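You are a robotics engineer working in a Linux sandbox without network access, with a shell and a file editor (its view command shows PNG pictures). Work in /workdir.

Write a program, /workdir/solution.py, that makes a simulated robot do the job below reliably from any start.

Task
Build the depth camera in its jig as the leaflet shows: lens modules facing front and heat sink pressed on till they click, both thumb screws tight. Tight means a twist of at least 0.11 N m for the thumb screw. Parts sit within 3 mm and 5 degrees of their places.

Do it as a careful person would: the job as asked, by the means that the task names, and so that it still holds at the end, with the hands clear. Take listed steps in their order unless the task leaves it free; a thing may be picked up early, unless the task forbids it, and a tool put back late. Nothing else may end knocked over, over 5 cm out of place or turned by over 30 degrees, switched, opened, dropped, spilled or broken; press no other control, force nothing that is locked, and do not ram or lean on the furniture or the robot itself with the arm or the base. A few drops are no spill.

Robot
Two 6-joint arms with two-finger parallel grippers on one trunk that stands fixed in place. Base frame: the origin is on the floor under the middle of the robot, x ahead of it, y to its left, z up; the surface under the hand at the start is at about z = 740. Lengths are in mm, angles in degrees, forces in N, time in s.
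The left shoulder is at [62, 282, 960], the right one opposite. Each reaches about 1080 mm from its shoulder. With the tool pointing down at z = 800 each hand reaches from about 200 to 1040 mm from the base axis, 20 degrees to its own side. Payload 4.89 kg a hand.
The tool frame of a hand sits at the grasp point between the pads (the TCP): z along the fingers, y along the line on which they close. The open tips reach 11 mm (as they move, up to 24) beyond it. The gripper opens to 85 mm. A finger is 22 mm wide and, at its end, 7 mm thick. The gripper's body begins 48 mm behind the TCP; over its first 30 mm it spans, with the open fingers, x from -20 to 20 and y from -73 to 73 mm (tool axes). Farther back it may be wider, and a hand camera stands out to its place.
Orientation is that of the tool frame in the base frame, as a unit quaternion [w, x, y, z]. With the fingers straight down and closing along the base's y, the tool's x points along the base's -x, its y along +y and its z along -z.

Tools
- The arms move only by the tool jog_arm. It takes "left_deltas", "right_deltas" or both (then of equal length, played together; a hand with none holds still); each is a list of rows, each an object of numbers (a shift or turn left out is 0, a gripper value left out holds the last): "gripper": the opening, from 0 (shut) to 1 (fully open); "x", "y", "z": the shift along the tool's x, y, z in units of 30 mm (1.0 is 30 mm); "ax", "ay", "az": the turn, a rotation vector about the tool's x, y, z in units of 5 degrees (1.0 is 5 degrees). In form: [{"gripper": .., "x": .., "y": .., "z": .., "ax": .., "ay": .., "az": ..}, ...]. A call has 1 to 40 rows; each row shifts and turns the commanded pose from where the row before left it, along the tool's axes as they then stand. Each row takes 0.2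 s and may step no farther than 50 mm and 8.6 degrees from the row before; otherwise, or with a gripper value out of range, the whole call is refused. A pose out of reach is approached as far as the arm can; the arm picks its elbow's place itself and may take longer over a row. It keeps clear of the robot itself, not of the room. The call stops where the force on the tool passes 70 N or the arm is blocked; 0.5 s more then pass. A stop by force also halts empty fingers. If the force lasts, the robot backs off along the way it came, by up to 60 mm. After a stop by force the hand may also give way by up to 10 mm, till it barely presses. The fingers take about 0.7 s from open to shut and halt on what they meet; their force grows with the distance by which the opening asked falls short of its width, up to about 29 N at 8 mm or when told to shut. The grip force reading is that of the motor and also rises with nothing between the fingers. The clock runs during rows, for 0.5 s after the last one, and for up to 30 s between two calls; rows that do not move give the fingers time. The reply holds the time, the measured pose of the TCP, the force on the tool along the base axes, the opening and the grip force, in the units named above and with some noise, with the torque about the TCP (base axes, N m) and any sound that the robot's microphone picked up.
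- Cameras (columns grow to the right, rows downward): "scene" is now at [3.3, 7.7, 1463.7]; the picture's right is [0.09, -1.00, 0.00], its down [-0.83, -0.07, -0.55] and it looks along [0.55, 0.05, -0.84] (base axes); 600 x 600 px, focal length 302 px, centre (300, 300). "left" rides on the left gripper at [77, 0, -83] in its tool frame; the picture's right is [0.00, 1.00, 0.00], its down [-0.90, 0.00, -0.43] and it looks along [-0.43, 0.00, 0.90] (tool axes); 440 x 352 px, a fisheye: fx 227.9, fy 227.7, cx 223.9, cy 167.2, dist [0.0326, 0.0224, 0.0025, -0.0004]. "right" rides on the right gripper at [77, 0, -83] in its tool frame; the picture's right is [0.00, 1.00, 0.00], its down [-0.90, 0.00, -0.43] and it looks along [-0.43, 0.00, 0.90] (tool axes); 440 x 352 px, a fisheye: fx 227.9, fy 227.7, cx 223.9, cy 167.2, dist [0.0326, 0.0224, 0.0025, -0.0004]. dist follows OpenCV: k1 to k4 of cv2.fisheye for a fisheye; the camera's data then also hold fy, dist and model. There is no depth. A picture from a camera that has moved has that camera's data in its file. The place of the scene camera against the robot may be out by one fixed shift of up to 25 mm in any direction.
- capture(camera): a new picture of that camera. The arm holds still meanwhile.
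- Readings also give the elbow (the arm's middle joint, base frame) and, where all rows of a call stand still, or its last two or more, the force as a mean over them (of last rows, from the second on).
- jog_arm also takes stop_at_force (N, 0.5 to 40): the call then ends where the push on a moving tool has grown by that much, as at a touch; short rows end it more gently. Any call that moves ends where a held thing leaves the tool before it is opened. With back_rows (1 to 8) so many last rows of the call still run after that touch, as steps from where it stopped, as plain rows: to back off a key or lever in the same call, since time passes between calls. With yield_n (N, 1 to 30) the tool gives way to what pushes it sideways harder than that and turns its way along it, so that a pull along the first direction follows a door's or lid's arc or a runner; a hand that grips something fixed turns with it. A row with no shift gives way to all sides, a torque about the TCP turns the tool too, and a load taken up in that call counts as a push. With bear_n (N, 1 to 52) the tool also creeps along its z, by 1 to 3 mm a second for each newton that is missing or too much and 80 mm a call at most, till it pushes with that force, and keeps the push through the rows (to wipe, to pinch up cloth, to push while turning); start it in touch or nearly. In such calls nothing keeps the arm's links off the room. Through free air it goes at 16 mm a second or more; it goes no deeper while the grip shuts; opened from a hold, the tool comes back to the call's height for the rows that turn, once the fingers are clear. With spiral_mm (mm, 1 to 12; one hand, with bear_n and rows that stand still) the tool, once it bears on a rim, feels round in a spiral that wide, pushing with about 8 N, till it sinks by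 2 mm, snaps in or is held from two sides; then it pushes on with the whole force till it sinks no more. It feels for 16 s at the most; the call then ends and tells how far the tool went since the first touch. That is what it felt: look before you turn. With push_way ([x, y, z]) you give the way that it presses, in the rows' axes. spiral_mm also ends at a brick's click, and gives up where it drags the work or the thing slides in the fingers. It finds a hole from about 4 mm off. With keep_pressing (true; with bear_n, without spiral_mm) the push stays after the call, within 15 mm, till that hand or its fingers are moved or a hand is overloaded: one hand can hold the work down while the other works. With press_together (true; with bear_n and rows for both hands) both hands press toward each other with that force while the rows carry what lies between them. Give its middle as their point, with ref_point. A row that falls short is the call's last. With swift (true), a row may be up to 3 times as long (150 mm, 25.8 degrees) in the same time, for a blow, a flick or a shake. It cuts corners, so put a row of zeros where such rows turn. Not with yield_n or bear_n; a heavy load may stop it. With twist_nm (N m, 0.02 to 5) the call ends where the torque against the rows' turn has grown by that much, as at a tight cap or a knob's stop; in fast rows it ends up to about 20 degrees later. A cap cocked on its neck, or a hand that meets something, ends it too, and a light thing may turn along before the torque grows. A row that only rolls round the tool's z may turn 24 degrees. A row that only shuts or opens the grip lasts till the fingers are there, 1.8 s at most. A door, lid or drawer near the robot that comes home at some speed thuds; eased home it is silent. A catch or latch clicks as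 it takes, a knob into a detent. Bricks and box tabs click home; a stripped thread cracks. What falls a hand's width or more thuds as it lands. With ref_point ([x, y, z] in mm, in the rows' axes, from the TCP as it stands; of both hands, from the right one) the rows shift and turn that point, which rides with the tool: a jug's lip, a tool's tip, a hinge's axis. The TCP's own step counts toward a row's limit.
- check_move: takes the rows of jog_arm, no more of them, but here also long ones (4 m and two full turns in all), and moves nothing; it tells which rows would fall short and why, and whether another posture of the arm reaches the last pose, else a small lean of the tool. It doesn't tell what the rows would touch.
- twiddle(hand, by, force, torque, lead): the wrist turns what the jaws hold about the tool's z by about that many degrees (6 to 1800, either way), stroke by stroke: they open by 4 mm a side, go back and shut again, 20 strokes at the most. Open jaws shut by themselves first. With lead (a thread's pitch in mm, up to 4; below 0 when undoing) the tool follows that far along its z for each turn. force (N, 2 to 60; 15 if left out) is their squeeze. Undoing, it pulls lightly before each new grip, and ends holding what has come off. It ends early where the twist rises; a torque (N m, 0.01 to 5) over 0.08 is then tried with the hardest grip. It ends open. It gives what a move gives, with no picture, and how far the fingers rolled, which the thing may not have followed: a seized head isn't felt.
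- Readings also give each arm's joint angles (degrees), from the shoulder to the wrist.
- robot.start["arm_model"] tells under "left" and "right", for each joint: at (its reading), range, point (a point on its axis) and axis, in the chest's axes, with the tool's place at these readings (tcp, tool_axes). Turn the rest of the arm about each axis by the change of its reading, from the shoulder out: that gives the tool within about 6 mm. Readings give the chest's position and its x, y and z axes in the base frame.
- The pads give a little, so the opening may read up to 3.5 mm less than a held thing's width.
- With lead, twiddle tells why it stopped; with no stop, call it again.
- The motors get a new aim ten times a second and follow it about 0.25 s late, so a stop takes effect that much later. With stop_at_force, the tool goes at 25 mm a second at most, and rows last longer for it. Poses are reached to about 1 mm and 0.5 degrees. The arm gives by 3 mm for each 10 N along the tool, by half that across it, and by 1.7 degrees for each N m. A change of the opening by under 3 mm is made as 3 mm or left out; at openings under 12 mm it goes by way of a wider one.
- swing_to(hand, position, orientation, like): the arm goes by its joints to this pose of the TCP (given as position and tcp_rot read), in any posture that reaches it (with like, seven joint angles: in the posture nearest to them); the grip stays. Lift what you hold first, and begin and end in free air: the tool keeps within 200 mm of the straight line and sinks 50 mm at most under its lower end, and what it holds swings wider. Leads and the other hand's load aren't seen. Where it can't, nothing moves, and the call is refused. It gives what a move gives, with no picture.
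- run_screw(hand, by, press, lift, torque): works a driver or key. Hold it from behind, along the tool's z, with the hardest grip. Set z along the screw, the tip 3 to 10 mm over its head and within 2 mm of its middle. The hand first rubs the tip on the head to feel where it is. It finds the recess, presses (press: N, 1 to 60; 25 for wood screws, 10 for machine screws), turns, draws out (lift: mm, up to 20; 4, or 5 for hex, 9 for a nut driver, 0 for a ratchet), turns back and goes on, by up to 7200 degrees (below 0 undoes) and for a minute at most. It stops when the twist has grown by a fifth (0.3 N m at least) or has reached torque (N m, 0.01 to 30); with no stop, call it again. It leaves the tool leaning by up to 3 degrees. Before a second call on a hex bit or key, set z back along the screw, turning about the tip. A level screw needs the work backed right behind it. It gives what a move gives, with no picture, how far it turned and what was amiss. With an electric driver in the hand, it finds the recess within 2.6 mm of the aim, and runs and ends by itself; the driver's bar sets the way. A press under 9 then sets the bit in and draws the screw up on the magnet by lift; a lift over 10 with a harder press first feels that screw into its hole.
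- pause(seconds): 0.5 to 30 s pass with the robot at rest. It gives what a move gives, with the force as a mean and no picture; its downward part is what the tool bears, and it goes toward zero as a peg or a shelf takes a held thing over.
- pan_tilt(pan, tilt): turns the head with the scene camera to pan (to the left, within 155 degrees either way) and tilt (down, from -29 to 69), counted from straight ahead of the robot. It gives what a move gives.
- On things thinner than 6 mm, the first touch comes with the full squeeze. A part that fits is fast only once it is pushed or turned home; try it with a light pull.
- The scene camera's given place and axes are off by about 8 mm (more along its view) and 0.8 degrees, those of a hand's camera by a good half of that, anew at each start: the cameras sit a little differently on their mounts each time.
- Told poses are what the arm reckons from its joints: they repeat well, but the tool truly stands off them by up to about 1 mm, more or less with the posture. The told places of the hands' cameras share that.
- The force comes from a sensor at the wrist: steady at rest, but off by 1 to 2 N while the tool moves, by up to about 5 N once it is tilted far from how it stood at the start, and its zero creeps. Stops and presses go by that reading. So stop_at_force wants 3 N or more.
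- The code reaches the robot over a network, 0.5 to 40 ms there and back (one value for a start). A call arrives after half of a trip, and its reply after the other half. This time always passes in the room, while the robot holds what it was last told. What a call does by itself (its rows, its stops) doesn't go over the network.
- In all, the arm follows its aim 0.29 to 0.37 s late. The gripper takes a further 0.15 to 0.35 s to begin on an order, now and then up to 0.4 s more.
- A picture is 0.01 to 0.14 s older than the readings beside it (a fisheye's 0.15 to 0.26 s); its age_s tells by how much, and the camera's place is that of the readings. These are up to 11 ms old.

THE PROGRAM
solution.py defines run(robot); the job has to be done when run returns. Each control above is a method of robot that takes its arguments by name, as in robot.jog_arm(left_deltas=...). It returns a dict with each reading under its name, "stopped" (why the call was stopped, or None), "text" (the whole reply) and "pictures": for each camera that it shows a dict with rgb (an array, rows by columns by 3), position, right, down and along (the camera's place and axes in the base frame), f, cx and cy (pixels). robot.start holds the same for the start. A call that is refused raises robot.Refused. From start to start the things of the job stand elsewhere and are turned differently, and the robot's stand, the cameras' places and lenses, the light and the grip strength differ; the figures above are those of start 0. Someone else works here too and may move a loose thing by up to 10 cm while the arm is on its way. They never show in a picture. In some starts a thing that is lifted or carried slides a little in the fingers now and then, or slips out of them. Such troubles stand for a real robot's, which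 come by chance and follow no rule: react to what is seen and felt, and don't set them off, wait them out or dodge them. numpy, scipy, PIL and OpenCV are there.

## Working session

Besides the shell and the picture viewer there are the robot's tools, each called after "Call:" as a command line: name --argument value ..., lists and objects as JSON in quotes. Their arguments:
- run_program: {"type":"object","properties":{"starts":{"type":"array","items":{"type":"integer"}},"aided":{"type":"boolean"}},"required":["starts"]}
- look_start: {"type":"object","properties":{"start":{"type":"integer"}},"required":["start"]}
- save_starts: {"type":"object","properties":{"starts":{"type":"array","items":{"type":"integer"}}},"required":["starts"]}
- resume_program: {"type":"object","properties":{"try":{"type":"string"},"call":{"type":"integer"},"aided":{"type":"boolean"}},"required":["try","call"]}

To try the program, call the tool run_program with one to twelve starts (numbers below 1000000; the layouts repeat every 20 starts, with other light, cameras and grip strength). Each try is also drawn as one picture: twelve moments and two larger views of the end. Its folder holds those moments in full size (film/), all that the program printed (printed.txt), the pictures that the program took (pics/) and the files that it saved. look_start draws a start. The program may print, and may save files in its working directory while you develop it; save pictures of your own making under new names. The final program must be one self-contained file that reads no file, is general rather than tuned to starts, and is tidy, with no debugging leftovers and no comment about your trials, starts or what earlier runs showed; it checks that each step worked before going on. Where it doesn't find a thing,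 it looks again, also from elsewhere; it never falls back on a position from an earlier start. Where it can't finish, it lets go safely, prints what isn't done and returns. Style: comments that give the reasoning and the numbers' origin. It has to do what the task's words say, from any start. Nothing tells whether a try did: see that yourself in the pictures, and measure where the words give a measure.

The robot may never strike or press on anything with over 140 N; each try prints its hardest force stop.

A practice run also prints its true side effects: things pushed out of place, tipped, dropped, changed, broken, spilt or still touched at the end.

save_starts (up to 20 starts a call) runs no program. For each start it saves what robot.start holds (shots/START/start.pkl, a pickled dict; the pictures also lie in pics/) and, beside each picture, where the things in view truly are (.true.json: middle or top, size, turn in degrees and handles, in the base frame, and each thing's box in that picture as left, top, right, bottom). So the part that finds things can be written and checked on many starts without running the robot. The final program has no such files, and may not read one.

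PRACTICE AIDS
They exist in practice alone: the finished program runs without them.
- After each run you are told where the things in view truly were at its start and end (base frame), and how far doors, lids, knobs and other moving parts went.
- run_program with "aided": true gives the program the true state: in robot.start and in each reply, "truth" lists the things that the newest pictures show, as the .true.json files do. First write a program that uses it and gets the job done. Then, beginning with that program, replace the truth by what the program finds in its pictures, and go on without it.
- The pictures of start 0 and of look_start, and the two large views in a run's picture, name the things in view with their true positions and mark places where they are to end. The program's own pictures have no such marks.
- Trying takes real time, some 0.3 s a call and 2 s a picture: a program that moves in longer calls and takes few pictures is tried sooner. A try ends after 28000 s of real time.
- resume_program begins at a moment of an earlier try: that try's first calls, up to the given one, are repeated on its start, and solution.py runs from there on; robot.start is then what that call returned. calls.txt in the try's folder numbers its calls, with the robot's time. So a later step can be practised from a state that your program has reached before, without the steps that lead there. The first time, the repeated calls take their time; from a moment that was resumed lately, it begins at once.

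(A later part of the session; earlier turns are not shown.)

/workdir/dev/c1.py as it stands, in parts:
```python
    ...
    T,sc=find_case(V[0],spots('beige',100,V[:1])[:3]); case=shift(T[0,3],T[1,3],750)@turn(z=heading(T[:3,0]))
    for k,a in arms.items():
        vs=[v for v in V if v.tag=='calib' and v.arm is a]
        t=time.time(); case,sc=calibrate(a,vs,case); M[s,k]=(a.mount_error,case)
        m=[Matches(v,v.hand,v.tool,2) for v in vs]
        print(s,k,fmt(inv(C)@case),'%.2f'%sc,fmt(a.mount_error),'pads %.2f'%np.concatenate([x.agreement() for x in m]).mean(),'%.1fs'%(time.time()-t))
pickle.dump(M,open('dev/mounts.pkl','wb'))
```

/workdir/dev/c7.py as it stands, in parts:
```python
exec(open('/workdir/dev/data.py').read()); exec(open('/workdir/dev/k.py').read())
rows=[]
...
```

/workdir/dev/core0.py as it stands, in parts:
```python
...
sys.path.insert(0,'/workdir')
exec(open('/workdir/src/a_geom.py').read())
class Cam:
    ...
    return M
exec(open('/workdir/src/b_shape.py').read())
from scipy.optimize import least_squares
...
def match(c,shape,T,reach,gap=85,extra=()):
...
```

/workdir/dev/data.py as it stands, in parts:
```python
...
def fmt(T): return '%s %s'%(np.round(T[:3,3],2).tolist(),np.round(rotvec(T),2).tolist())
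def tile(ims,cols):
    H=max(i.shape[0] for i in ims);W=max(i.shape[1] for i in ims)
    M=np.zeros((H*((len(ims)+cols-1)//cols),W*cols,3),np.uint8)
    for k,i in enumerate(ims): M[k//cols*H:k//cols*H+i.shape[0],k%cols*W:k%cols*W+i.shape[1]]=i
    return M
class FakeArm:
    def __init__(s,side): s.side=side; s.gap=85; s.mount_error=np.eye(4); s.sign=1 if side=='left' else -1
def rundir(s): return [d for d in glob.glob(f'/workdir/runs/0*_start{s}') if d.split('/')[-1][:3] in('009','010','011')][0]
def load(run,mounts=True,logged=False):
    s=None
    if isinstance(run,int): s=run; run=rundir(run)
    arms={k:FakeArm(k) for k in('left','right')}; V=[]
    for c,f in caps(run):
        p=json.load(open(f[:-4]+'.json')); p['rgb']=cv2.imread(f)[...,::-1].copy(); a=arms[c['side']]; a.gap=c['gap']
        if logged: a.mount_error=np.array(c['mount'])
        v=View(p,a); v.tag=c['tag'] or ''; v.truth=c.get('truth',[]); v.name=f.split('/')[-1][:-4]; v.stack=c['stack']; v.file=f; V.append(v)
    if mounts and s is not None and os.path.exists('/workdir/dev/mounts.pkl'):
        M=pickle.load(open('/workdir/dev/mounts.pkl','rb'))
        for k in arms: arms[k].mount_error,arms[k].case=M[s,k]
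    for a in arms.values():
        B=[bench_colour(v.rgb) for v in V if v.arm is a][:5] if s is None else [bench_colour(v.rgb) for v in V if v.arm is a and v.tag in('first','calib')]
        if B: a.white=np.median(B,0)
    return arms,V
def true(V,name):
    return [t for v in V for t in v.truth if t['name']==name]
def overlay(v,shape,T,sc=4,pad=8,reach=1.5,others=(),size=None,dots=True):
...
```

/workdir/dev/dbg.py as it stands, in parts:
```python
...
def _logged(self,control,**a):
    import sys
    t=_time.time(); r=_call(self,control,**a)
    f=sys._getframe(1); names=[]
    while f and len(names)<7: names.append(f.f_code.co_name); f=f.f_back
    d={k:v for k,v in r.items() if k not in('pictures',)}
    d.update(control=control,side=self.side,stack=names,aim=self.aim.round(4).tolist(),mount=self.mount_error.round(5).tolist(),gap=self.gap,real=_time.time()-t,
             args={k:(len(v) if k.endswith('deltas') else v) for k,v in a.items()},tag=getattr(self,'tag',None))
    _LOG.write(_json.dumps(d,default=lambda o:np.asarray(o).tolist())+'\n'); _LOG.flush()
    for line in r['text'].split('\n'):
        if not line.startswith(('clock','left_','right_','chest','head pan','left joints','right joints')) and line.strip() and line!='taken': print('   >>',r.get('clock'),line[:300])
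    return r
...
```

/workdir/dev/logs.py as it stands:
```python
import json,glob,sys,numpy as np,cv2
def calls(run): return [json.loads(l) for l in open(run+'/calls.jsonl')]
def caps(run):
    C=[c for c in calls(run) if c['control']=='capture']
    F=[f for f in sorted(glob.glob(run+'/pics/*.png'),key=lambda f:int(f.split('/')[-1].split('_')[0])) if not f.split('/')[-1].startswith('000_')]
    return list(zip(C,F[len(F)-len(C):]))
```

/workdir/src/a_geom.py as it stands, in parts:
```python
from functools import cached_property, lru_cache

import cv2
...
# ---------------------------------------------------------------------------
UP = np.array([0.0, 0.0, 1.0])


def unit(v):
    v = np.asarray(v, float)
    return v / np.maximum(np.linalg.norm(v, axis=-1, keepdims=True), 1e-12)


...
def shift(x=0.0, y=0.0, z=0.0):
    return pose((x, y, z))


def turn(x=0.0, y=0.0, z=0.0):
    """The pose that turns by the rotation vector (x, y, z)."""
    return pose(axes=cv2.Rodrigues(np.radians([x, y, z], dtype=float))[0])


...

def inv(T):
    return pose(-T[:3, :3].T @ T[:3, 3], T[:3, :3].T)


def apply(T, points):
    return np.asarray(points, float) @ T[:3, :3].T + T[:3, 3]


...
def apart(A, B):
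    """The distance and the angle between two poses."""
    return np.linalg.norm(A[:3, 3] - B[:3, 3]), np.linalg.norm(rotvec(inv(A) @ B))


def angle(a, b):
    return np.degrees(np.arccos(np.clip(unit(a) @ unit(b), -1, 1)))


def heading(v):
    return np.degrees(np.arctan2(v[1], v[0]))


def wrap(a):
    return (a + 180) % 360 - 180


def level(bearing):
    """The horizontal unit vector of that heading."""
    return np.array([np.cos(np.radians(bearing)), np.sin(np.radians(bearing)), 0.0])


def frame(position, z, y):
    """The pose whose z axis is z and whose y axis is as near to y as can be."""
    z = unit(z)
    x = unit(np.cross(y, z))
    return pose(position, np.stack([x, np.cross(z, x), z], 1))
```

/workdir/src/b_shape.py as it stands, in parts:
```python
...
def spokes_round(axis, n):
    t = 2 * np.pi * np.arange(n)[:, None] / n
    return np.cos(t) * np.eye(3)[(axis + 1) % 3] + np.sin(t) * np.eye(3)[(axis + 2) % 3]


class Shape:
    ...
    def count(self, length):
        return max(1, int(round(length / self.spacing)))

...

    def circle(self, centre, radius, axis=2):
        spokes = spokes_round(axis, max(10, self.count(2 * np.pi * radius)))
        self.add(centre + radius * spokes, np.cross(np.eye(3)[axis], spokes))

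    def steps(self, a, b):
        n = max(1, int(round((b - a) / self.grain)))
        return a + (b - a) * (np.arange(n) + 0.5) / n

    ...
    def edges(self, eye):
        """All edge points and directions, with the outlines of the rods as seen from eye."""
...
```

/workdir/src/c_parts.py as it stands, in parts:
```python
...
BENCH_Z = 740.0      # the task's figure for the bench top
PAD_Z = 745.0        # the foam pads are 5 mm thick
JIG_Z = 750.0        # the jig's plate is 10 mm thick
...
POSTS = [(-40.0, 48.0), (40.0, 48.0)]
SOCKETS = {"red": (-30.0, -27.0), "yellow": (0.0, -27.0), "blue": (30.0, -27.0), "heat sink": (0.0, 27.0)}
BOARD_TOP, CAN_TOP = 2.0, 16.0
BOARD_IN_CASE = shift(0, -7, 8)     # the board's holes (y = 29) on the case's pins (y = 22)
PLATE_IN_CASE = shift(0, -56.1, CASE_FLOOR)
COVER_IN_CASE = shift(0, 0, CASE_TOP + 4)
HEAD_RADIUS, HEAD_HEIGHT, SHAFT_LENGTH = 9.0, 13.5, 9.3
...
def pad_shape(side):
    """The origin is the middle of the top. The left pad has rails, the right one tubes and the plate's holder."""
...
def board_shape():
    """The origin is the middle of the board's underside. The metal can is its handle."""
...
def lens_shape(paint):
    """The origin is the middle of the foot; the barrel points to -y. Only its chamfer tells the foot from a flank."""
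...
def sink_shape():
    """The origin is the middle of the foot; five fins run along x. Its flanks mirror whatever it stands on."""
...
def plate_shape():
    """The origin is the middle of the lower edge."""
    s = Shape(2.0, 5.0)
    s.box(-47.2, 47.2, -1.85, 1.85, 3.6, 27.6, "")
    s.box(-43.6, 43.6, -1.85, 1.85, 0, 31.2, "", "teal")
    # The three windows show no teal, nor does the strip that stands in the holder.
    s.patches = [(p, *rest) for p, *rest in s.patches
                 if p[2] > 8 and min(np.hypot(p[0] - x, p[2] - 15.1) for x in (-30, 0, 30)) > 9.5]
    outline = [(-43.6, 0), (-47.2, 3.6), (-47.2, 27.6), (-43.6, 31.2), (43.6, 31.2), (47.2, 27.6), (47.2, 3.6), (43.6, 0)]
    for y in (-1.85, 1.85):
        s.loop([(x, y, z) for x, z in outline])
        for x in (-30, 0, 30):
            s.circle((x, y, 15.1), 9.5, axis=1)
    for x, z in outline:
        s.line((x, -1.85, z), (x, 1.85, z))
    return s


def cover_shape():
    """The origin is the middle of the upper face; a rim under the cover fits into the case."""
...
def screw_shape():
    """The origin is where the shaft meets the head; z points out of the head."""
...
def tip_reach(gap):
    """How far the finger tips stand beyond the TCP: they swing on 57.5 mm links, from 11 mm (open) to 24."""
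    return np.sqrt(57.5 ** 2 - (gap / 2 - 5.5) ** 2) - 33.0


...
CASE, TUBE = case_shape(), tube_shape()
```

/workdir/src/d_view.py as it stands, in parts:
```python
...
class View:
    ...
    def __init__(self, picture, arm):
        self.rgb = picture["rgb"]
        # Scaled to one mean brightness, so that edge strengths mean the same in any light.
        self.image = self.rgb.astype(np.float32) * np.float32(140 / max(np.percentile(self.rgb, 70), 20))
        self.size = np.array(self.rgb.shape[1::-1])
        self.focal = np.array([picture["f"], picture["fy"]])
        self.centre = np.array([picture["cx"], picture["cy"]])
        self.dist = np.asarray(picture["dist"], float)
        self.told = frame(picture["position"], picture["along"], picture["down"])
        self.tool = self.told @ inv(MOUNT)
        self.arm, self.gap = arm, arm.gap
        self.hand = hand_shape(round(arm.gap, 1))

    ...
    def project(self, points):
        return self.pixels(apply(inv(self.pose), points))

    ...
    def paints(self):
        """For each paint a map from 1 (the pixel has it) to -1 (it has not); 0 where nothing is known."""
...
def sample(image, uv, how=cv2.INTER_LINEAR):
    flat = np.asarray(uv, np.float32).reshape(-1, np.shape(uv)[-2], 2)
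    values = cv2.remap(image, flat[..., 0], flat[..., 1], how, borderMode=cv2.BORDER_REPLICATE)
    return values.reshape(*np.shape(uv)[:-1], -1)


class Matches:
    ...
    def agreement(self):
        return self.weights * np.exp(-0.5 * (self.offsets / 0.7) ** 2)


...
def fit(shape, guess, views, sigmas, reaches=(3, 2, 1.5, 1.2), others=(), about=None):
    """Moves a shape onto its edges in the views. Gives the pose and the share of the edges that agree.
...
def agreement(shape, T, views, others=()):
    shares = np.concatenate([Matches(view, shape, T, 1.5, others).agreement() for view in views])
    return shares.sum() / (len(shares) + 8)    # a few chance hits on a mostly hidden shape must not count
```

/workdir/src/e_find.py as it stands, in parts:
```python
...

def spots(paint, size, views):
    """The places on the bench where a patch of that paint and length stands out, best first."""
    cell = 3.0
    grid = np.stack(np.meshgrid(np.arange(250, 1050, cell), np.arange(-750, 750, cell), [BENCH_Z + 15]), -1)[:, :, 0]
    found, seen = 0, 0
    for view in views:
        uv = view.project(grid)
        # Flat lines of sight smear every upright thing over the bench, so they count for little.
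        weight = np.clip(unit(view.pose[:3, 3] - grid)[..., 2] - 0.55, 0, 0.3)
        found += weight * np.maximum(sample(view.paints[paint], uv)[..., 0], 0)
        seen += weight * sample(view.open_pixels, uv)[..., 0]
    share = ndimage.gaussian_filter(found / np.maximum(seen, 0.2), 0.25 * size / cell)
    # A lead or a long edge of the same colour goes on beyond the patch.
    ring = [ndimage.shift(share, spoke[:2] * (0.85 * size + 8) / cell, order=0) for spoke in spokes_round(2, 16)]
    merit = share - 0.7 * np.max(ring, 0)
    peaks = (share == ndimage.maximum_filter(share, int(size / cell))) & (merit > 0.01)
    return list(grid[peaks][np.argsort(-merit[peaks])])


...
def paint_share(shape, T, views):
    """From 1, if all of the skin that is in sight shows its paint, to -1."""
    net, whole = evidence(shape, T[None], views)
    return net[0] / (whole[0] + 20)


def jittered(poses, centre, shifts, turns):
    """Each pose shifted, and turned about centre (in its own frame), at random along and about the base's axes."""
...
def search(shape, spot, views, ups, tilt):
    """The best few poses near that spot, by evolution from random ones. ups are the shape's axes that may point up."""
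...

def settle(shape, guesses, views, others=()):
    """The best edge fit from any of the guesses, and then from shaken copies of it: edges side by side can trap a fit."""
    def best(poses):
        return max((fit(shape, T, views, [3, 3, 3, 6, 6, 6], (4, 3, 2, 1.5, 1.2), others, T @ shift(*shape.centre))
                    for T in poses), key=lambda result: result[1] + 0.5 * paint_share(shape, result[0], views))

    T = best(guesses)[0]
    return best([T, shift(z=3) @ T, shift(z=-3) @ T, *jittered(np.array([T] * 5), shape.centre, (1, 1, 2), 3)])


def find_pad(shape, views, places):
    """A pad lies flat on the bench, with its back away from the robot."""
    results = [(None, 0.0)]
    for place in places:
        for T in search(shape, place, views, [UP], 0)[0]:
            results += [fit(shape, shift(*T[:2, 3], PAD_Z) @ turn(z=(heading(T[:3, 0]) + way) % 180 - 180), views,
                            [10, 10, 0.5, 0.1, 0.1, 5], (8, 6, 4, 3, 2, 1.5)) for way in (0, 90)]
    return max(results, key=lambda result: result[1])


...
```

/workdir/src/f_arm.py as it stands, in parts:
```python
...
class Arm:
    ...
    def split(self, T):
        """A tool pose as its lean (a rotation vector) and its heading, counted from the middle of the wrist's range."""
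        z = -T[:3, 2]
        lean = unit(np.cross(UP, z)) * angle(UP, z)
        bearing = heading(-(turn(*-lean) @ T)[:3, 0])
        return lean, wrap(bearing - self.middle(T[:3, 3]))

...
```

```bash
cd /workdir
python3 - <<'EOF'
import re
p='src/a_geom.py'; s=open(p).read()
s=s.replace("from functools import cached_property, lru_cache\n","from collections import namedtuple\nfrom functools import cached_property, lru_cache\n")
s=s.replace("UP = np.array([0.0, 0.0, 1.0])\n","X, Y, UP = np.eye(3)\n")
s=s.replace('''def inv(T):''','''def around(point, T):
    """The turn T, made about that point."""
    return shift(*point) @ T @ shift(*np.negative(point))


def inv(T):''')
s=s.replace('''def frame(position, z, y):''','''def tipping(a, b):
    """The shortest turn, as a rotation vector, that takes direction a to b."""
    return unit(np.cross(a, b)) * angle(a, b)


def frame(position, z, y):''')
open(p,'w').write(s)
p='src/d_view.py'; s=open(p).read()
s=s.replace('self.told = frame(picture["position"], picture["along"], picture["down"])','self.told = frame(picture["position"] + arm.offset, picture["along"], picture["down"])')
open(p,'w').write(s)
p='src/e_find.py'; s=open(p).read()
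s=s.replace('def spots(paint, size, views):','def spots(paint, size, views, height=BENCH_Z + 15):').replace("np.arange(-750, 750, cell), [BENCH_Z + 15])","np.arange(-750, 750, cell), [height])")
open(p,'w').write(s)
p='dev/data.py'; s=open(p).read()
s=s.replace("s.sign=1 if side=='left' else -1","s.sign=1 if side=='left' else -1; s.offset=np.zeros(3)")
s=s.replace("        if logged: a.mount_error=np.array(c['mount'])\n","        if logged: a.mount_error=np.array(c['mount']); a.offset=np.array(c.get('offset',[0,0,0]))\n")
s=s.replace("    for a in arms.values():\n","""        for k,a in arms.items():
            a.offset=np.array([0,0,750-a.case[2,3]]); a.case=shift(*a.offset)@a.case
            for v in V:
                if v.arm is a: v.told=shift(*a.offset)@v.told; v.tool=shift(*a.offset)@v.tool
    for a in arms.values():
""")
open(p,'w').write(s)
p='dev/dbg.py'; s=open(p).read()
s=s.replace("gap=self.gap,real","offset=self.offset.tolist(),gap=self.gap,real")
open(p,'w').write(s)
EOF
cat > src/g_table.py <<'EOF'


# ---------------------------------------------------------------------------
# The loose parts: how each may lie, how it can be held and where it goes.
# ---------------------------------------------------------------------------
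Grip = namedtuple("Grip", "pose width cost seats")    # the tool in the part's frame; seats: it fits into the case
FLOORS = np.array([BENCH_Z, PAD_Z, JIG_Z])


def top_grips(tips, closing, width, asides):
    """Grips from above with the finger tips at tips or, at some cost, beside or above that place."""
    return [Grip(frame(tips, -UP, way * closing) @ shift(aside, 0, -higher - tip_reach(width)), width,
                 2 * abs(aside) + 3 * higher, True)
            for way in (1, -1) for higher in (0, 3) for aside in asides]


def slant_grips(middle, closing, width):
    """Grips from all round the closing line, to turn a part over or to take it out of a tight spot."""
    return [Grip(frame(middle, np.cross(closing, (0.6, 0.5, 0.4)) if closing[2] else -UP, way * closing)
                 @ turn(y=slant) @ shift(aside, 0, depth - tip_reach(width)), width, 3 * abs(aside) + 4 * (4 - depth), False)
            for way in (1, -1) for slant in range(0, 360, 15) for depth in (4, 2, 0, -2) for aside in (0, -2, 2)]


class Thing:
    def __init__(self, name, shape, place=None):
        self.name, self.shape, self.pose = name, shape, place

    @property
    def middle(self):
        return apply(self.pose, self.shape.centre)


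class Part(Thing):
    """A thing that goes onto its base, at seat (in the base's frame)."""
    ups, tilt = [UP], 15      # the axes that may point up where it lies, and by how much they may be off
    twins = []                # changes of its pose that leave it looking much the same
    symmetries = [np.eye(4)]  # changes of its pose in which it fits just as well
    rests = [UP]              # the axes that may point up where it is put down: each is a quarter turn from the first
    clicks = False
    release = 6.0             # mm by which the fingers open at the seat

    def __init__(self, name, shape, base, seat):
        super().__init__(name, shape)
        self.base, self.seat = base, seat
        self.seated = False
        self.last_seen = None

    def plain(self, T):
        """One pose for all those that can't be told apart."""
        return T

    def odds(self, T):
        """What speaks for a pose besides the picture, in shares of agreeing edges."""
        return 0.0


class Board(Part):
    paint, size = "green", 80
    grips = top_grips((0, 4, CAN_TOP - 10), Y, 12, (0, -6, 6))
    hover, entry = 45, 5


class Lens(Part):
    size, ups, tilt, clicks = 18, [UP, UP, UP, -Y], 25, True
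    twins = [around((0, 0, 10.5), turn(y=roll)) for roll in (90, 180, 270)]
    rests = [UP, X, -X, -Y]
    # In the case the fingers have room only before and behind a module: one of them bears on the barrel's rim.
    grips = (top_grips((0, -2.8, 6), Y, 21.6, (0, -3, 3))
             + slant_grips((0, -2.8, 10), Y, 21.6) + slant_grips((0, 0, 10), X, 18))
    hover, entry = 30, 2.7

    def __init__(self, paint, board):
        super().__init__(paint + " lens module", lens_shape(paint), board, shift(*SOCKETS[paint], BOARD_TOP))
        self.paint = paint

    def odds(self, T):
        # The chamfer hides its own lower edge, so an upright model has fewer edges that can disagree.
        # And a model that is rolled the wrong way ends 1 to 2 mm above or below what it lies on.
        off_floor = np.abs(apply(T, self.shape.hull)[:, 2].min() - FLOORS).min()
        return 0.08 * (T[2, 2] < 0.7) - 0.05 * off_floor


class Sink(Part):
    paint, size, ups, clicks = "fins", 36, [UP, UP, Y], True
    symmetries = [np.eye(4), turn(z=180)]
    rests = [UP, Y, -Y]
    grips = top_grips((0, 0, 7), X, 36, (0, -3, 3)) + slant_grips((0, 0, 9), X, 36) + slant_grips((0, 0, 9), Y, 18)
    hover, entry = 30, 2.7


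class Plate(Part):
    paint, size, ups, tilt = "teal", 94, [UP, Y], 10
    # The lens barrels stand close behind the plate: the fingers take only its top 6.5 mm.
    grips = top_grips((0, 0, 24.7), Y, 4, (0, -10, 10))
    rests = []
    hover, entry = 42, 32
    release = 10.0    # below 12 mm the gripper would first open wider

    def plain(self, T):
        return T if T[0, 1] > 0 else T @ turn(z=180)    # in its holder its back is away from the robot


class Cover(Part):
    paint, size, tilt = "beige", 100, 10
    twins = [turn(z=180)]
    grips = top_grips((0, -2, 2.5), X, 15.5, (0, -12, 12))
    hover, entry = 30, 5


class Screw(Part):
    paint, size, ups, tilt = "black", 18, [UP, -UP, X, X], 25
    twins = [around((0, 0, HEAD_HEIGHT / 2), turn(x=180))]
    symmetries = [turn(z=bearing) for bearing in range(0, 360, 15)]
    rests = [UP, X, -X]
    grips = ([grip for bearing in range(0, 180, 15) for grip in top_grips((0, 0, 3), level(bearing), 17.6, (0,))]
             + [grip for bearing in range(0, 180, 30) for grip in slant_grips((0, 0, 7), level(bearing), 17.6)])
    hover, entry = 30, SHAFT_LENGTH

    def plain(self, T):
        across = np.cross(UP, T[:3, 2])
        return frame(T[:3, 3], T[:3, 2], across if np.linalg.norm(across) > 0.01 else Y)


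def parts_in_order(case):
    """The leaflet's steps."""
    board = Board("circuit board", board_shape(), case, BOARD_IN_CASE)
    cover = Cover("cover", cover_shape(), case, COVER_IN_CASE)
    return [board, *(Lens(paint, board) for paint in ("red", "yellow", "blue")),
            Sink("heat sink", sink_shape(), board, shift(*SOCKETS["heat sink"], BOARD_TOP)),
            Plate("face plate", plate_shape(), case, PLATE_IN_CASE), cover,
            *(Screw(side + " thumb screw", screw_shape(), cover, shift(*post, 0))
              for side, post in zip(("left", "right"), POSTS))]


def recognise(part, spot, views, others):
    """The pose of the part near that spot, and how sure it is: the least that any one view agrees with it."""
    shape, flips = part.shape, [np.eye(4)] + part.twins
    guesses = search(shape, spot, views, part.ups, part.tilt)[0][:2]
    found = settle(shape, [T @ flip for T in guesses for flip in flips], views, others)[0]
    results = []
    for flip in flips:
        T = part.plain(found @ flip)
        T, share = fit(shape, T, views, [3, 3, 3, 6, 6, 6], (3, 2, 1.5, 1.2), others, T @ shift(*shape.centre))
        results.append((share, part.plain(T)))
        # Most things lie flat, and a fit can be some degrees off: the flat pose wins unless it fits clearly worse.
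        T = results[-1][1]
        axis = max(np.vstack([T[:3, :3].T, -T[:3, :3].T]), key=lambda axis: axis[2])
        if angle(axis, UP) < 12:
            middle = apply(T, shape.centre)
            T, share = fit(shape, around(middle, turn(*tipping(axis, UP))) @ T, views, [3, 3, 3, 0.01, 0.01, 6],
                           (3, 2, 1.5, 1.2), others, shift(*middle))
            results.append((share + 0.08, part.plain(T)))
    T = max(results, key=lambda r: r[0] + 0.5 * paint_share(shape, r[1], views) + part.odds(r[1]))[1]
    return T, min(sureness(shape, T, view, others) for view in views)


def sureness(shape, T, view, others):
    """From about 0.5 on the shape is there; where it is not, this comes to 0.2 at the most."""
    return (agreement(shape, T, [view], others) + paint_share(shape, T, [view])) / 2
EOF
cat > dev/c8.py <<'EOF'
exec(open('/workdir/dev/data.py').read())
PADS=pickle.load(open('dev/pads.pkl','rb')); PS={k:pad_shape(k) for k in('left','right')}
TRUE={Board:'circuit board',Lens:'lens module',Sink:'heat sink',Plate:'face plate',Cover:'camera cover',Screw:'thumb screw'}
def truths(V,name):
    d={}
    for v in V:
        for t in v.truth:
            if t['name']==name: d.setdefault(tuple(t['centre']),t)
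    return list(d.values())
parts=parts_in_order(None); R={}
for s in eval(sys.argv[1]):
    arms,V=load(s); oth=[(PS[a],PADS[s,a]) for a in PS]+[(CASE,arms['left'].case)]
    for p in parts[:-1]:
        if len(sys.argv)>2 and sys.argv[2] not in p.name: continue
        n=TRUE[type(p)]
        for tag in sorted({v.tag for v in V if v.tag.startswith('close:'+n)}):
            vs=[v for v in V if v.tag==tag]; P=np.array(eval(tag.split(':')[2]))
            if n=='lens module' and sample(vs[1].paints[p.paint],vs[1].project(P[None]+[0,0,5])[None])[0,0,0]<0: continue
            tr=[t for t in truths(vs,n) if np.linalg.norm(P-t['centre'])<3]; t=tr[0] if tr else dict(yaw=0,tilt=-1)
            t0=time.time(); T,sure=recognise(p,P+[3,-2,0],vs,oth); R[s,p.name,tag]=T
            print(s,p.name[:12].ljust(12),'d',np.round(apply(T,p.shape.centre)-P,1),'yaw %.1f'%wrap(heading(T[:3,0])-t['yaw']),'tilt %.1f/%s'%(angle(T[:3,2],UP),t['tilt']),'z %.1f'%T[2,3],'sure %.2f'%sure,'%.1fs'%(time.time()-t0),flush=True)
pickle.dump(R,open('/tmp/R8_%s.pkl'%sys.argv[1],'wb'))
EOF
export OMP_NUM_THREADS=1 OPENBLAS_NUM_THREADS=1; (python3 dev/c8.py 'range(0,10)' > /tmp/a.txt 2>&1 & python3 dev/c8.py 'range(10,20)' > /tmp/b.txt 2>&1; wait); cat /tmp/a.txt /tmp/b.txt > /tmp/c.txt; tail -3 /tmp/c.txt; python3 - <<'EOF'
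import re,numpy as np,collections
D=collections.defaultdict(list)
for l in open('/tmp/c.txt'):
    m=re.match(r'(\d+) (.{12}) d \[(.*)\] yaw (\S+) tilt (\S+)/(\S+) z (\S+) sure (\S+) (\S+)s',l)
    if not m: print(l); continue
    k=m[2].strip(); k='lens' if 'lens' in k else k; d=[float(x) for x in m[3].split()]; yaw=float(m[4]); 
    if k in('heat sink',): yaw=(yaw+90)%180-90
    if 'thumb' in k: yaw=0
    row=d+[yaw,float(m[5])-float(m[6]),float(m[8]),float(m[9])]; D[k].append(row)
    if abs(row[3])>2.5 or abs(row[4])>2.5 or row[5]<.45 or np.hypot(*d[:2])>2.5: print(l.strip())
for k,v in D.items(): v=np.array(v); print(k,len(v),np.median(v,0).round(2),(1.5*np.median(abs(v-np.median(v,0)),0)).round(2))
EOF
```

```text
19 cover        d [ 0.7 -0.4  1.1] yaw 0.1 tilt 5.2/5 z 751.3 sure 0.86 1.2s
19 left thumb s d [-0.2 -0.1  0.7] yaw -98.0 tilt 0.0/0 z 761.6 sure 0.73 0.8s
19 left thumb s d [ 0.1 -0.3  0.1] yaw 90.0 tilt 90.0/90 z 754.2 sure 0.62 0.8s
0 left thumb s d [ 3.8  2.6 -4.9] yaw -158.4 tilt 11.3/90 z 747.0 sure 0.41 1.0s
0 left thumb s d [4.1 3.9 4.2] yaw 73.1 tilt 90.0/0 z 760.3 sure -0.46 1.0s
1 face plate   d [ 3.8  0.5 -2.4] yaw 0.1 tilt 9.7/0 z 743.2 sure 0.58 1.1s
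1 left thumb s d [ 3.7 -3.7 -5.1] yaw 170.0 tilt 9.6/90 z 746.8 sure 0.43 1.0s
3 face plate   d [ 2.6  0.8 -2. ] yaw 0.3 tilt 8.1/0 z 743.6 sure 0.59 1.2s
5 red lens mod d [ 0.8 -0.4 -0.3] yaw 18.8 tilt 90.0/90 z 748.7 sure 0.74 1.3s
7 heat sink    d [-0.1  0.3 -2.3] yaw 6.7 tilt 12.1/0 z 743.0 sure 0.65 0.9s
10 face plate   d [ 4.   0.8 -2.2] yaw 0.2 tilt 11.0/0 z 743.5 sure 0.64 1.2s
11 face plate   d [ 3.7 -0.4 -2.1] yaw -0.5 tilt 8.9/0 z 743.4 sure 0.56 1.2s
12 red lens mod d [0.1 1.6 1.3] yaw -91.2 tilt 91.0/38 z 753.0 sure 0.74 1.2s
12 face plate   d [ 2.5  1.2 -1.9] yaw 0.2 tilt 7.6/0 z 743.7 sure 0.57 1.1s
12 left thumb s d [ 4.1  3.8 -2.1] yaw -9.3 tilt 72.1/90 z 746.3 sure 0.59 1.0s
13 blue lens mo d [-0.1 -0.7  0.1] yaw -0.2 tilt 0.0/0 z 744.6 sure -0.48 1.4s
13 face plate   d [ 2.9 -0.3 -1.7] yaw -0.4 tilt 9.1/0 z 743.9 sure 0.57 1.2s
18 face plate   d [ 2.5  0.7 -1.3] yaw 0.1 tilt 8.5/0 z 744.3 sure 0.47 1.0s
circuit boar 20 [0.   0.2  0.4  0.15 0.   0.6  1.8 ] [0.45 0.82 0.45 0.3  0.38 0.04 0.23]
lens 59 [0.1  0.1  0.7  0.2  0.   0.73 1.3 ] [0.9  0.6  0.3  0.45 0.   0.05 0.15]
heat sink 20 [ 0.1   0.1  -0.25  0.25  0.    0.84  1.05] [0.45 0.68 0.82 0.23 0.   0.03 0.08]
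face plate 20 [ 0.3   0.1  -0.85  0.1   0.    0.56  1.1 ] [0.75 0.75 1.13 0.3  0.   0.06 0.15]
cover 20 [ 0.05 -0.2   0.8   0.2   0.    0.86  1.3 ] [0.52 0.38 0.3  0.23 0.   0.02 0.15]
left thumb s 40 [ 0.05 -0.05  0.3   0.    0.    0.7   0.9 ] [0.52 0.38 0.3  0.   0.   0.05 0.15]
```

```bash
cd /workdir && cat > dev/c9.py <<'EOF'
exec(open('/workdir/dev/data.py').read())
PADS=pickle.load(open('dev/pads.pkl','rb')); PS={k:pad_shape(k) for k in('left','right')}
ims=[]
sh=plate_shape()
for s in (1,10):
    arms,V=load(s); oth=[(PS[a],PADS[s,a]) for a in PS]
    t=true(V,'face plate')[0]; vs=[v for v in V if v.tag.startswith('close:face')]
    T0=shift(t['centre'][0],t['centre'][1],745)@turn(z=t['yaw'])
    T,sc=fit(sh,T0,vs,[1,1,.01,.01,.01,1],(2,1.5,1.2),oth); print(s,fmt(inv(T0)@T),sc, 'in pad',fmt(inv(PADS[s,'right'])@T))
    T2,sc=fit(sh,T,vs,[3,3,3,6,6,6],(3,2,1.5,1.2),oth); print(fmt(inv(T0)@T2),sc)
    for v in vs: ims.append(overlay(v,sh,T,size=520,others=oth))
cv2.imwrite('v/m.png',tile(ims,3))
EOF
python3 dev/c9.py
```

```text
1 [0.11, -0.1, -0.0] [0.0, -0.0, -0.04] 0.6447667319816118 in pad [-30.76, -75.44, 1.5] [0.02, -0.06, 0.11]
[-0.1, -0.85, -1.83] [-3.34, -0.45, -0.24] 0.6959474447499062
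10 [-0.75, -0.03, -0.0] [0.0, -0.0, 0.24] 0.6246048069244367 in pad [-30.23, -74.83, 1.87] [-0.02, -0.07, 0.02]
[-0.66, -0.51, -1.61] [-2.56, 0.03, 0.3] 0.6786884666261636
```

View /workdir/v/m.png

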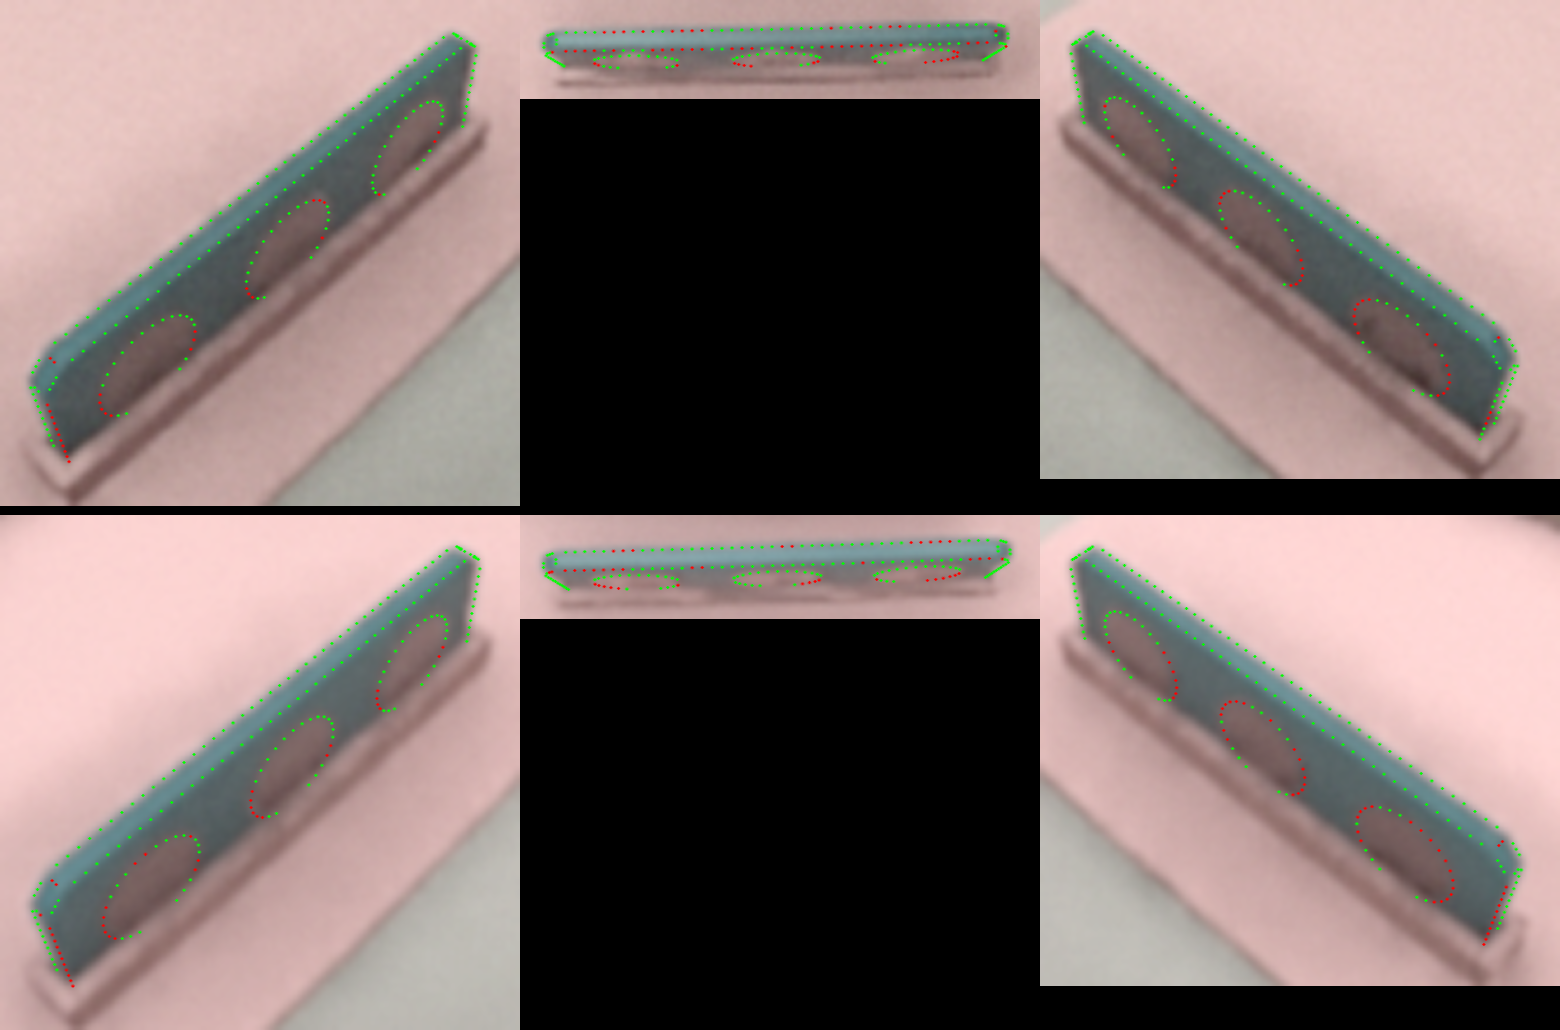

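```bash
cd /workdir && python3 - <<'EOF'
p='src/b_shape.py'; s=open(p).read()
s=s.replace('''    def circle(self, centre, radius, axis=2):
        spokes = spokes_round(axis, max(10, self.count(2 * np.pi * radius)))
''','''    def circle(self, centre, radius, axis=2, above=-2.0):
        spokes = spokes_round(axis, max(10, self.count(2 * np.pi * radius)))
        spokes = spokes[spokes[:, 2] > above]
''')
open(p,'w').write(s)
p='src/c_parts.py'; s=open(p).read()
s=s.replace("            s.circle((x, y, 15.1), 9.5, axis=1)\n","            s.circle((x, y, 15.1), 9.5, axis=1, above=0.7)    # lower down, the window's wall blurs its edge\n")
open(p,'w').write(s)
p='src/e_find.py'; s=open(p).read()
a=s.index('def settle('); b=s.index('def find_pad(')
s=s[:a]+'''def settle(shape, guesses, views, others, tilt):
    """The best edge fit from any of the guesses, and then from shaken copies of it: edges side by side can trap a fit."""
    def best(poses):
        return max((fit(shape, T, views, [3, 3, 3, tilt, tilt, 6], (4, 3, 2, 1.5, 1.2), others, shift(*apply(T, shape.centre)))
                    for T in poses), key=lambda result: result[1] + 0.5 * paint_share(shape, result[0], views))

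    T = best(guesses)[0]
    shaken = jittered(np.array([T] * 5), shape.centre, (1.5, 1.5, 2), (tilt / 2, tilt / 2, 3))
    return best([T, shift(z=3) @ T, shift(z=-3) @ T, *shaken])


'''+s[b:]
open(p,'w').write(s)
p='src/g_table.py'; s=open(p).read()
a=s.index('def recognise('); b=s.index('def sureness(')
s=s[:a]+'''def recognise(part, spot, views, others, pads):
    """The pose of the part near that spot, and how sure it is: the least that any one view agrees with it."""
    shape, results = part.shape, []
    for up in part.ups:
        found = settle(shape, search(shape, spot, views, [up], part.tilt)[0][:2], views, others, 6)[0]
        for twin in [np.eye(4)] + part.twins:
            T, share = settle(shape, [found @ twin], views, others, 6)
            T = part.plain(T)
            results.append((share, T))
            # Most things lie flat, and a fit can be some degrees off: the flat pose wins unless it fits clearly worse.
            axis = max(np.vstack([T[:3, :3].T, -T[:3, :3].T]), key=lambda axis: axis[2])
            if angle(axis, UP) < 15:
                T = around(apply(T, shape.centre), turn(*tipping(axis, UP))) @ T
                T, share = settle(shape, [T, shift(z=-over_ground(shape, T, pads)) @ T], views, others, 0.01)
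                results.append((share + 0.08, part.plain(T)))

    def merit(result):
        share, T = result
        # Nothing sinks into the ground; what seems to hover is fitted wrongly, unless it lies on something else.
        return share + 0.5 * paint_share(shape, T, views) + part.odds(T) - 0.05 * abs(min(over_ground(shape, T, pads), 2))

    global LAST; LAST=[(merit(r),r[0],r[1]) for r in results]
    T = max(results, key=merit)[1]
    return T, min(sureness(shape, T, view, others) for view in views)


def over_ground(shape, T, pads):
    """How far the shape is above the bench and the pads that lie on it."""
    points = apply(T, shape.hull)
    on_pad = np.any([(np.abs(apply(inv(pad), points)[:, :2]) < (113, 98)).all(1) for pad in pads], 0)
    return (points[:, 2] - np.where(on_pad, PAD_Z, BENCH_Z)).min()


'''+s[b:]
s=s.replace('''        # The chamfer hides its own lower edge, so an upright model has fewer edges that can disagree.
        # And a model that is rolled the wrong way ends 1 to 2 mm above or below what it lies on.
        off_floor = np.abs(apply(T, self.shape.hull)[:, 2].min() - FLOORS).min()
        return 0.08 * (T[2, 2] < 0.7) - 0.05 * off_floor
''','''        # The chamfer is out of sight on an upright model, which so has fewer edges that can disagree.
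        return 0.08 * (abs(T[2, 2]) < 0.02 or T[2, 2] < -0.99)
''')
s=s.replace("FLOORS = np.array([BENCH_Z, PAD_Z, JIG_Z])\n","")
s=s.replace("[UP, UP, UP, -Y]","[UP, -Y]").replace("[UP, UP, Y]","[UP, Y]").replace("[UP, -UP, X, X]","[UP, X]")
open(p,'w').write(s)
p='dev/c8.py'; s=open(p).read()
s=s.replace("vs,oth);","vs,oth,[PADS[s,a] for a in PS]);")
s=s.replace("pickle.dump(R","""            if len(sys.argv)>3: print('    ',[(round(m,2),round(sh,2),round(angle(T[:3,2],UP)),round(over_ground(p.shape,T,[PADS[s,a] for a in PS]),1)) for m,sh,T in sorted(LAST,key=lambda r:-r[0])[:7]])
pickle.dump(R""")
open(p,'w').write(s)
EOF
cat > dev/c8.sh <<'EOF'
export OMP_NUM_THREADS=1 OPENBLAS_NUM_THREADS=1; cd /workdir; (python3 dev/c8.py 'range(0,10)' $1 > /tmp/a.txt 2>&1 & python3 dev/c8.py 'range(10,20)' $1 > /tmp/b.txt 2>&1; wait); cat /tmp/a.txt /tmp/b.txt > /tmp/c.txt; python3 - <<'EOF2'
import re,numpy as np,collections
D=collections.defaultdict(list)
for l in open('/tmp/c.txt'):
    m=re.match(r'(\d+) (.{12}) d \[(.*)\] yaw (\S+) tilt (\S+)/(\S+) z (\S+) sure (\S+) (\S+)s',l)
    if not m: print(l); continue
    k=m[2].strip(); k='lens' if 'lens' in k else k; d=[float(x) for x in m[3].split()]; yaw=float(m[4]); 
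    if k in('heat sink',): yaw=(yaw+90)%180-90
    if 'thumb' in k: yaw=0
    row=d+[yaw,float(m[5])-float(m[6]),float(m[8]),float(m[9])]; D[k].append(row)
    if abs(row[3])>2.5 or abs(row[4])>2.5 or row[5]<.45 or np.hypot(*d[:2])>2.5: print(l.strip())
for k,v in D.items(): v=np.array(v); print(k,len(v),np.median(v,0).round(2),(1.5*np.median(abs(v-np.median(v,0)),0)).round(2))
EOF2
EOF
bash dev/c8.sh
```

```text
0 left thumb s d [ 1.2  1.4 -1.3] yaw -145.0 tilt 0.0/0 z 752.5 sure -0.46 3.8s
5 red lens mod d [ 0.8 -0.5 -0.4] yaw 56.3 tilt 90.0/90 z 748.6 sure 0.74 7.0s
12 red lens mod d [0.1 1.6 1.3] yaw -91.3 tilt 91.0/38 z 753.0 sure 0.74 3.8s
12 left thumb s d [ 0.7  1.2 -1.2] yaw -65.1 tilt 49.1/90 z 746.5 sure 0.53 2.5s
13 blue lens mo d [-0.1 -0.7  0.1] yaw -0.3 tilt 0.0/0 z 744.6 sure -0.48 7.2s
13 left thumb s d [ 0.6  0.1 -0. ] yaw 92.1 tilt 85.9/90 z 753.9 sure 0.67 3.3s
18 face plate   d [ 2.5  0.7 -1.3] yaw 0.1 tilt 8.4/0 z 744.3 sure 0.52 2.4s
circuit boar 20 [0.  0.2 0.2 0.1 0.  0.6 3.2] [0.45 0.82 0.3  0.38 0.38 0.04 0.15]
lens 59 [0.1  0.1  0.7  0.3  0.   0.73 6.9 ] [0.9  0.6  0.3  0.45 0.   0.05 0.3 ]
heat sink 20 [ 0.1   0.1  -0.2   0.25  0.    0.84  2.85] [0.52 0.75 0.6  0.23 0.   0.03 0.23]
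face plate 20 [ 0.3   0.25 -1.    0.    0.    0.58  2.5 ] [0.45 0.68 0.45 0.23 0.   0.05 0.15]
cover 20 [ 0.05 -0.2   0.8   0.2   0.    0.86  2.8 ] [0.52 0.38 0.3  0.23 0.   0.02 0.15]
left thumb s 40 [ 0.   -0.1   0.25  0.    0.    0.7   3.1 ] [0.6  0.3  0.23 0.   0.   0.05 0.53]
```

```bash
cd /workdir && export OMP_NUM_THREADS=1; python3 dev/c8.py '[5,8,12,16]' red v; python3 dev/c8.py '[12,13,4]' thumb v;  python3 dev/c8.py '[18,1]' plate v; cat > dev/c9.py <<'EOF'
exec(open('/workdir/dev/data.py').read())
ims=[]
R=pickle.load(open('/tmp/R8_range(10,20).pkl','rb')); P={p.name:p for p in parts_in_order(None)}
arms,V=load(12)
for (s,n,tag),T in R.items():
    if s==12 and (n.startswith('red') or ('thumb' in n and T[2,3]<750)):
        vs=[v for v in V if v.tag==tag]
        for v in vs: ims.append(overlay(v,P[n].shape,T,size=260,pad=14)); 
        for v in vs: ims.append(overlay(v,P[n].shape,T,size=260,pad=14,dots=False)); 
cv2.imwrite('v/m.png',tile(ims,6))
EOF
python3 dev/c9.py
```

```text
5 red lens mod d [ 0.8 -0.5 -0.3] yaw 168.2 tilt 90.0/90 z 748.7 sure 0.74 7.5s
     [(np.float64(1.25), np.float64(0.75), 90, np.float64(-0.3)), (np.float64(1.24), np.float64(0.74), 90, np.float64(-0.4)), (np.float64(1.17), np.float64(0.67), 90, np.float64(-0.4)), (np.float64(1.17), np.float64(0.67), 90, np.float64(-0.4)), (np.float64(1.15), np.float64(0.65), 180, np.float64(0.3)), (np.float64(1.15), np.float64(0.65), 180, np.float64(0.3)), (np.float64(1.11), np.float64(0.61), 90, np.float64(0.2))]
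8 red lens mod d [-0.4  0.2  0.2] yaw 0.2 tilt 19.4/19 z 742.4 sure 0.79 4.4s
     [(np.float64(1.25), np.float64(0.85), 19, np.float64(0.1)), (np.float64(1.25), np.float64(0.85), 19, np.float64(0.1)), (np.float64(1.13), np.float64(0.7), 91, np.float64(0.8)), (np.float64(1.13), np.float64(0.7), 91, np.float64(0.8)), (np.float64(1.01), np.float64(0.7), 160, np.float64(1.6)), (np.float64(1.01), np.float64(0.7), 160, np.float64(1.6)), (np.float64(1.01), np.float64(0.64), 85, np.float64(0.3))]
12 red lens mod d [0.1 1.6 1.3] yaw -91.3 tilt 91.0/38 z 753.0 sure 0.74 4.4s
     [(np.float64(1.22), np.float64(0.7), 91, np.float64(0.3)), (np.float64(1.22), np.float64(0.79), 38, np.float64(0.4)), (np.float64(1.06), np.float64(0.64), 142, np.float64(-0.6)), (np.float64(1.0), np.float64(0.58), 87, np.float64(-0.4)), (np.float64(0.89), np.float64(0.53), 32, np.float64(-0.3)), (np.float64(0.88), np.float64(0.55), 53, np.float64(-0.4)), (np.float64(0.77), np.float64(0.44), 127, np.float64(0.2))]
16 red lens mod d [ 1.1 -0.8 -0.2] yaw 0.4 tilt 21.1/21 z 743.0 sure 0.77 4.4s
     [(np.float64(1.19), np.float64(0.76), 21, np.float64(0.1)), (np.float64(1.19), np.float64(0.76), 21, np.float64(0.1)), (np.float64(0.99), np.float64(0.64), 159, np.float64(1.6)), (np.float64(0.99), np.float64(0.63), 70, np.float64(1.2)), (np.float64(0.99), np.float64(0.63), 70, np.float64(1.2)), (np.float64(0.99), np.float64(0.64), 159, np.float64(1.7)), (np.float64(0.96), np.float64(0.61), 109, np.float64(1.6))]
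12 left thumb s d [ 0.8  1.2 -1.4] yaw -65.8 tilt 49.6/90 z 746.3 sure 0.53 2.6s
     [(np.float64(0.89), np.float64(0.5), 50, np.float64(-0.9)), (np.float64(0.79), np.float64(0.45), 129, np.float64(-0.2)), (np.float64(0.78), np.float64(0.44), 90, np.float64(0.6)), (np.float64(0.75), np.float64(0.43), 72, np.float64(-2.1)), (np.float64(0.69), np.float64(0.38), 99, np.float64(-1.3))]
12 left thumb s d [ 0.4 -0.3  0.3] yaw -94.0 tilt 0.0/0 z 761.2 sure 0.73 2.7s
     [(np.float64(1.12), np.float64(0.82), 0, np.float64(7.8)), (np.float64(1.08), np.float64(0.76), 4, np.float64(7.6)), (np.float64(0.92), np.float64(0.68), 180, np.float64(17.0)), (np.float64(0.87), np.float64(0.63), 177, np.float64(16.4)), (np.float64(0.68), np.float64(0.43), 69, np.float64(12.8)), (np.float64(0.59), np.float64(0.4), 112, np.float64(12.6))]
13 left thumb s d [ 0.8 -0.2  0.2] yaw -79.0 tilt 0.0/0 z 761.1 sure 0.66 3.2s
     [(np.float64(1.05), np.float64(0.76), 0, np.float64(7.7)), (np.float64(1.05), np.float64(0.76), 0, np.float64(7.7)), (np.float64(0.99), np.float64(0.7), 5, np.float64(7.4)), (np.float64(0.99), np.float64(0.69), 5, np.float64(7.4)), (np.float64(0.86), np.float64(0.63), 180, np.float64(17.0)), (np.float64(0.86), np.float64(0.63), 180, np.float64(16.8)), (np.float64(0.8), np.float64(0.57), 175, np.float64(15.9))]
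13 left thumb s d [ 0.6  0.1 -0. ] yaw 92.2 tilt 85.9/90 z 753.9 sure 0.67 2.8s
     [(np.float64(1.05), np.float64(0.71), 86, np.float64(-0.0)), (np.float64(1.04), np.float64(0.73), 90, np.float64(0.4)), (np.float64(0.83), np.float64(0.58), 90, np.float64(0.5)), (np.float64(0.82), np.float64(0.55), 94, np.float64(-0.1)), (np.float64(0.68), np.float64(0.41), 164, np.float64(-0.2)), (np.float64(0.49), np.float64(0.48), 19, np.float64(-6.5))]
4 left thumb s d [-0.1 -0.4  0.5] yaw -84.0 tilt 0.0/0 z 761.3 sure 0.73 3.4s
     [(np.float64(1.12), np.float64(0.8), 0, np.float64(7.9)), (np.float64(1.12), np.float64(0.8), 0, np.float64(7.9)), (np.float64(1.06), np.float64(0.73), 4, np.float64(7.6)), (np.float64(1.06), np.float64(0.73), 3, np.float64(7.7)), (np.float64(0.93), np.float64(0.67), 180, np.float64(17.1)), (np.float64(0.93), np.float64(0.67), 180, np.float64(17.1)), (np.float64(0.86), np.float64(0.6), 176, np.float64(16.4))]
4 left thumb s d [ 3.7  2.7 -4.9] yaw 134.8 tilt 76.3/161 z 748.7 sure 0.63 3.0s
     [(np.float64(0.92), np.float64(0.55), 76, np.float64(0.2)), (np.float64(0.89), np.float64(0.57), 55, np.float64(-0.9)), (np.float64(0.77), np.float64(0.48), 103, np.float64(-0.3)), (np.float64(0.73), np.float64(0.46), 90, np.float64(1.3)), (np.float64(0.71), np.float64(0.49), 126, np.float64(-0.8)), (np.float64(0.61), np.float64(0.45), 90, np.float64(-2.2))]
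18 face plate   d [ 2.5  0.7 -1.3] yaw 0.1 tilt 8.4/0 z 744.3 sure 0.52 2.9s
     [(np.float64(0.92), np.float64(0.68), 8, np.float64(-1.8)), (np.float64(0.62), np.float64(0.64), 0, np.float64(7.6)), (np.float64(0.39), np.float64(0.44), 133, np.float64(26.3))]
1 face plate   d [ 0.7  0.3 -1.9] yaw -0.0 tilt 0.0/0 z 743.5 sure 0.59 2.8s
     [(np.float64(1.02), np.float64(0.84), 0, np.float64(-1.5)), (np.float64(0.88), np.float64(0.79), 3, np.float64(-2.1)), (np.float64(0.4), np.float64(0.42), 120, np.float64(12.9))]
```

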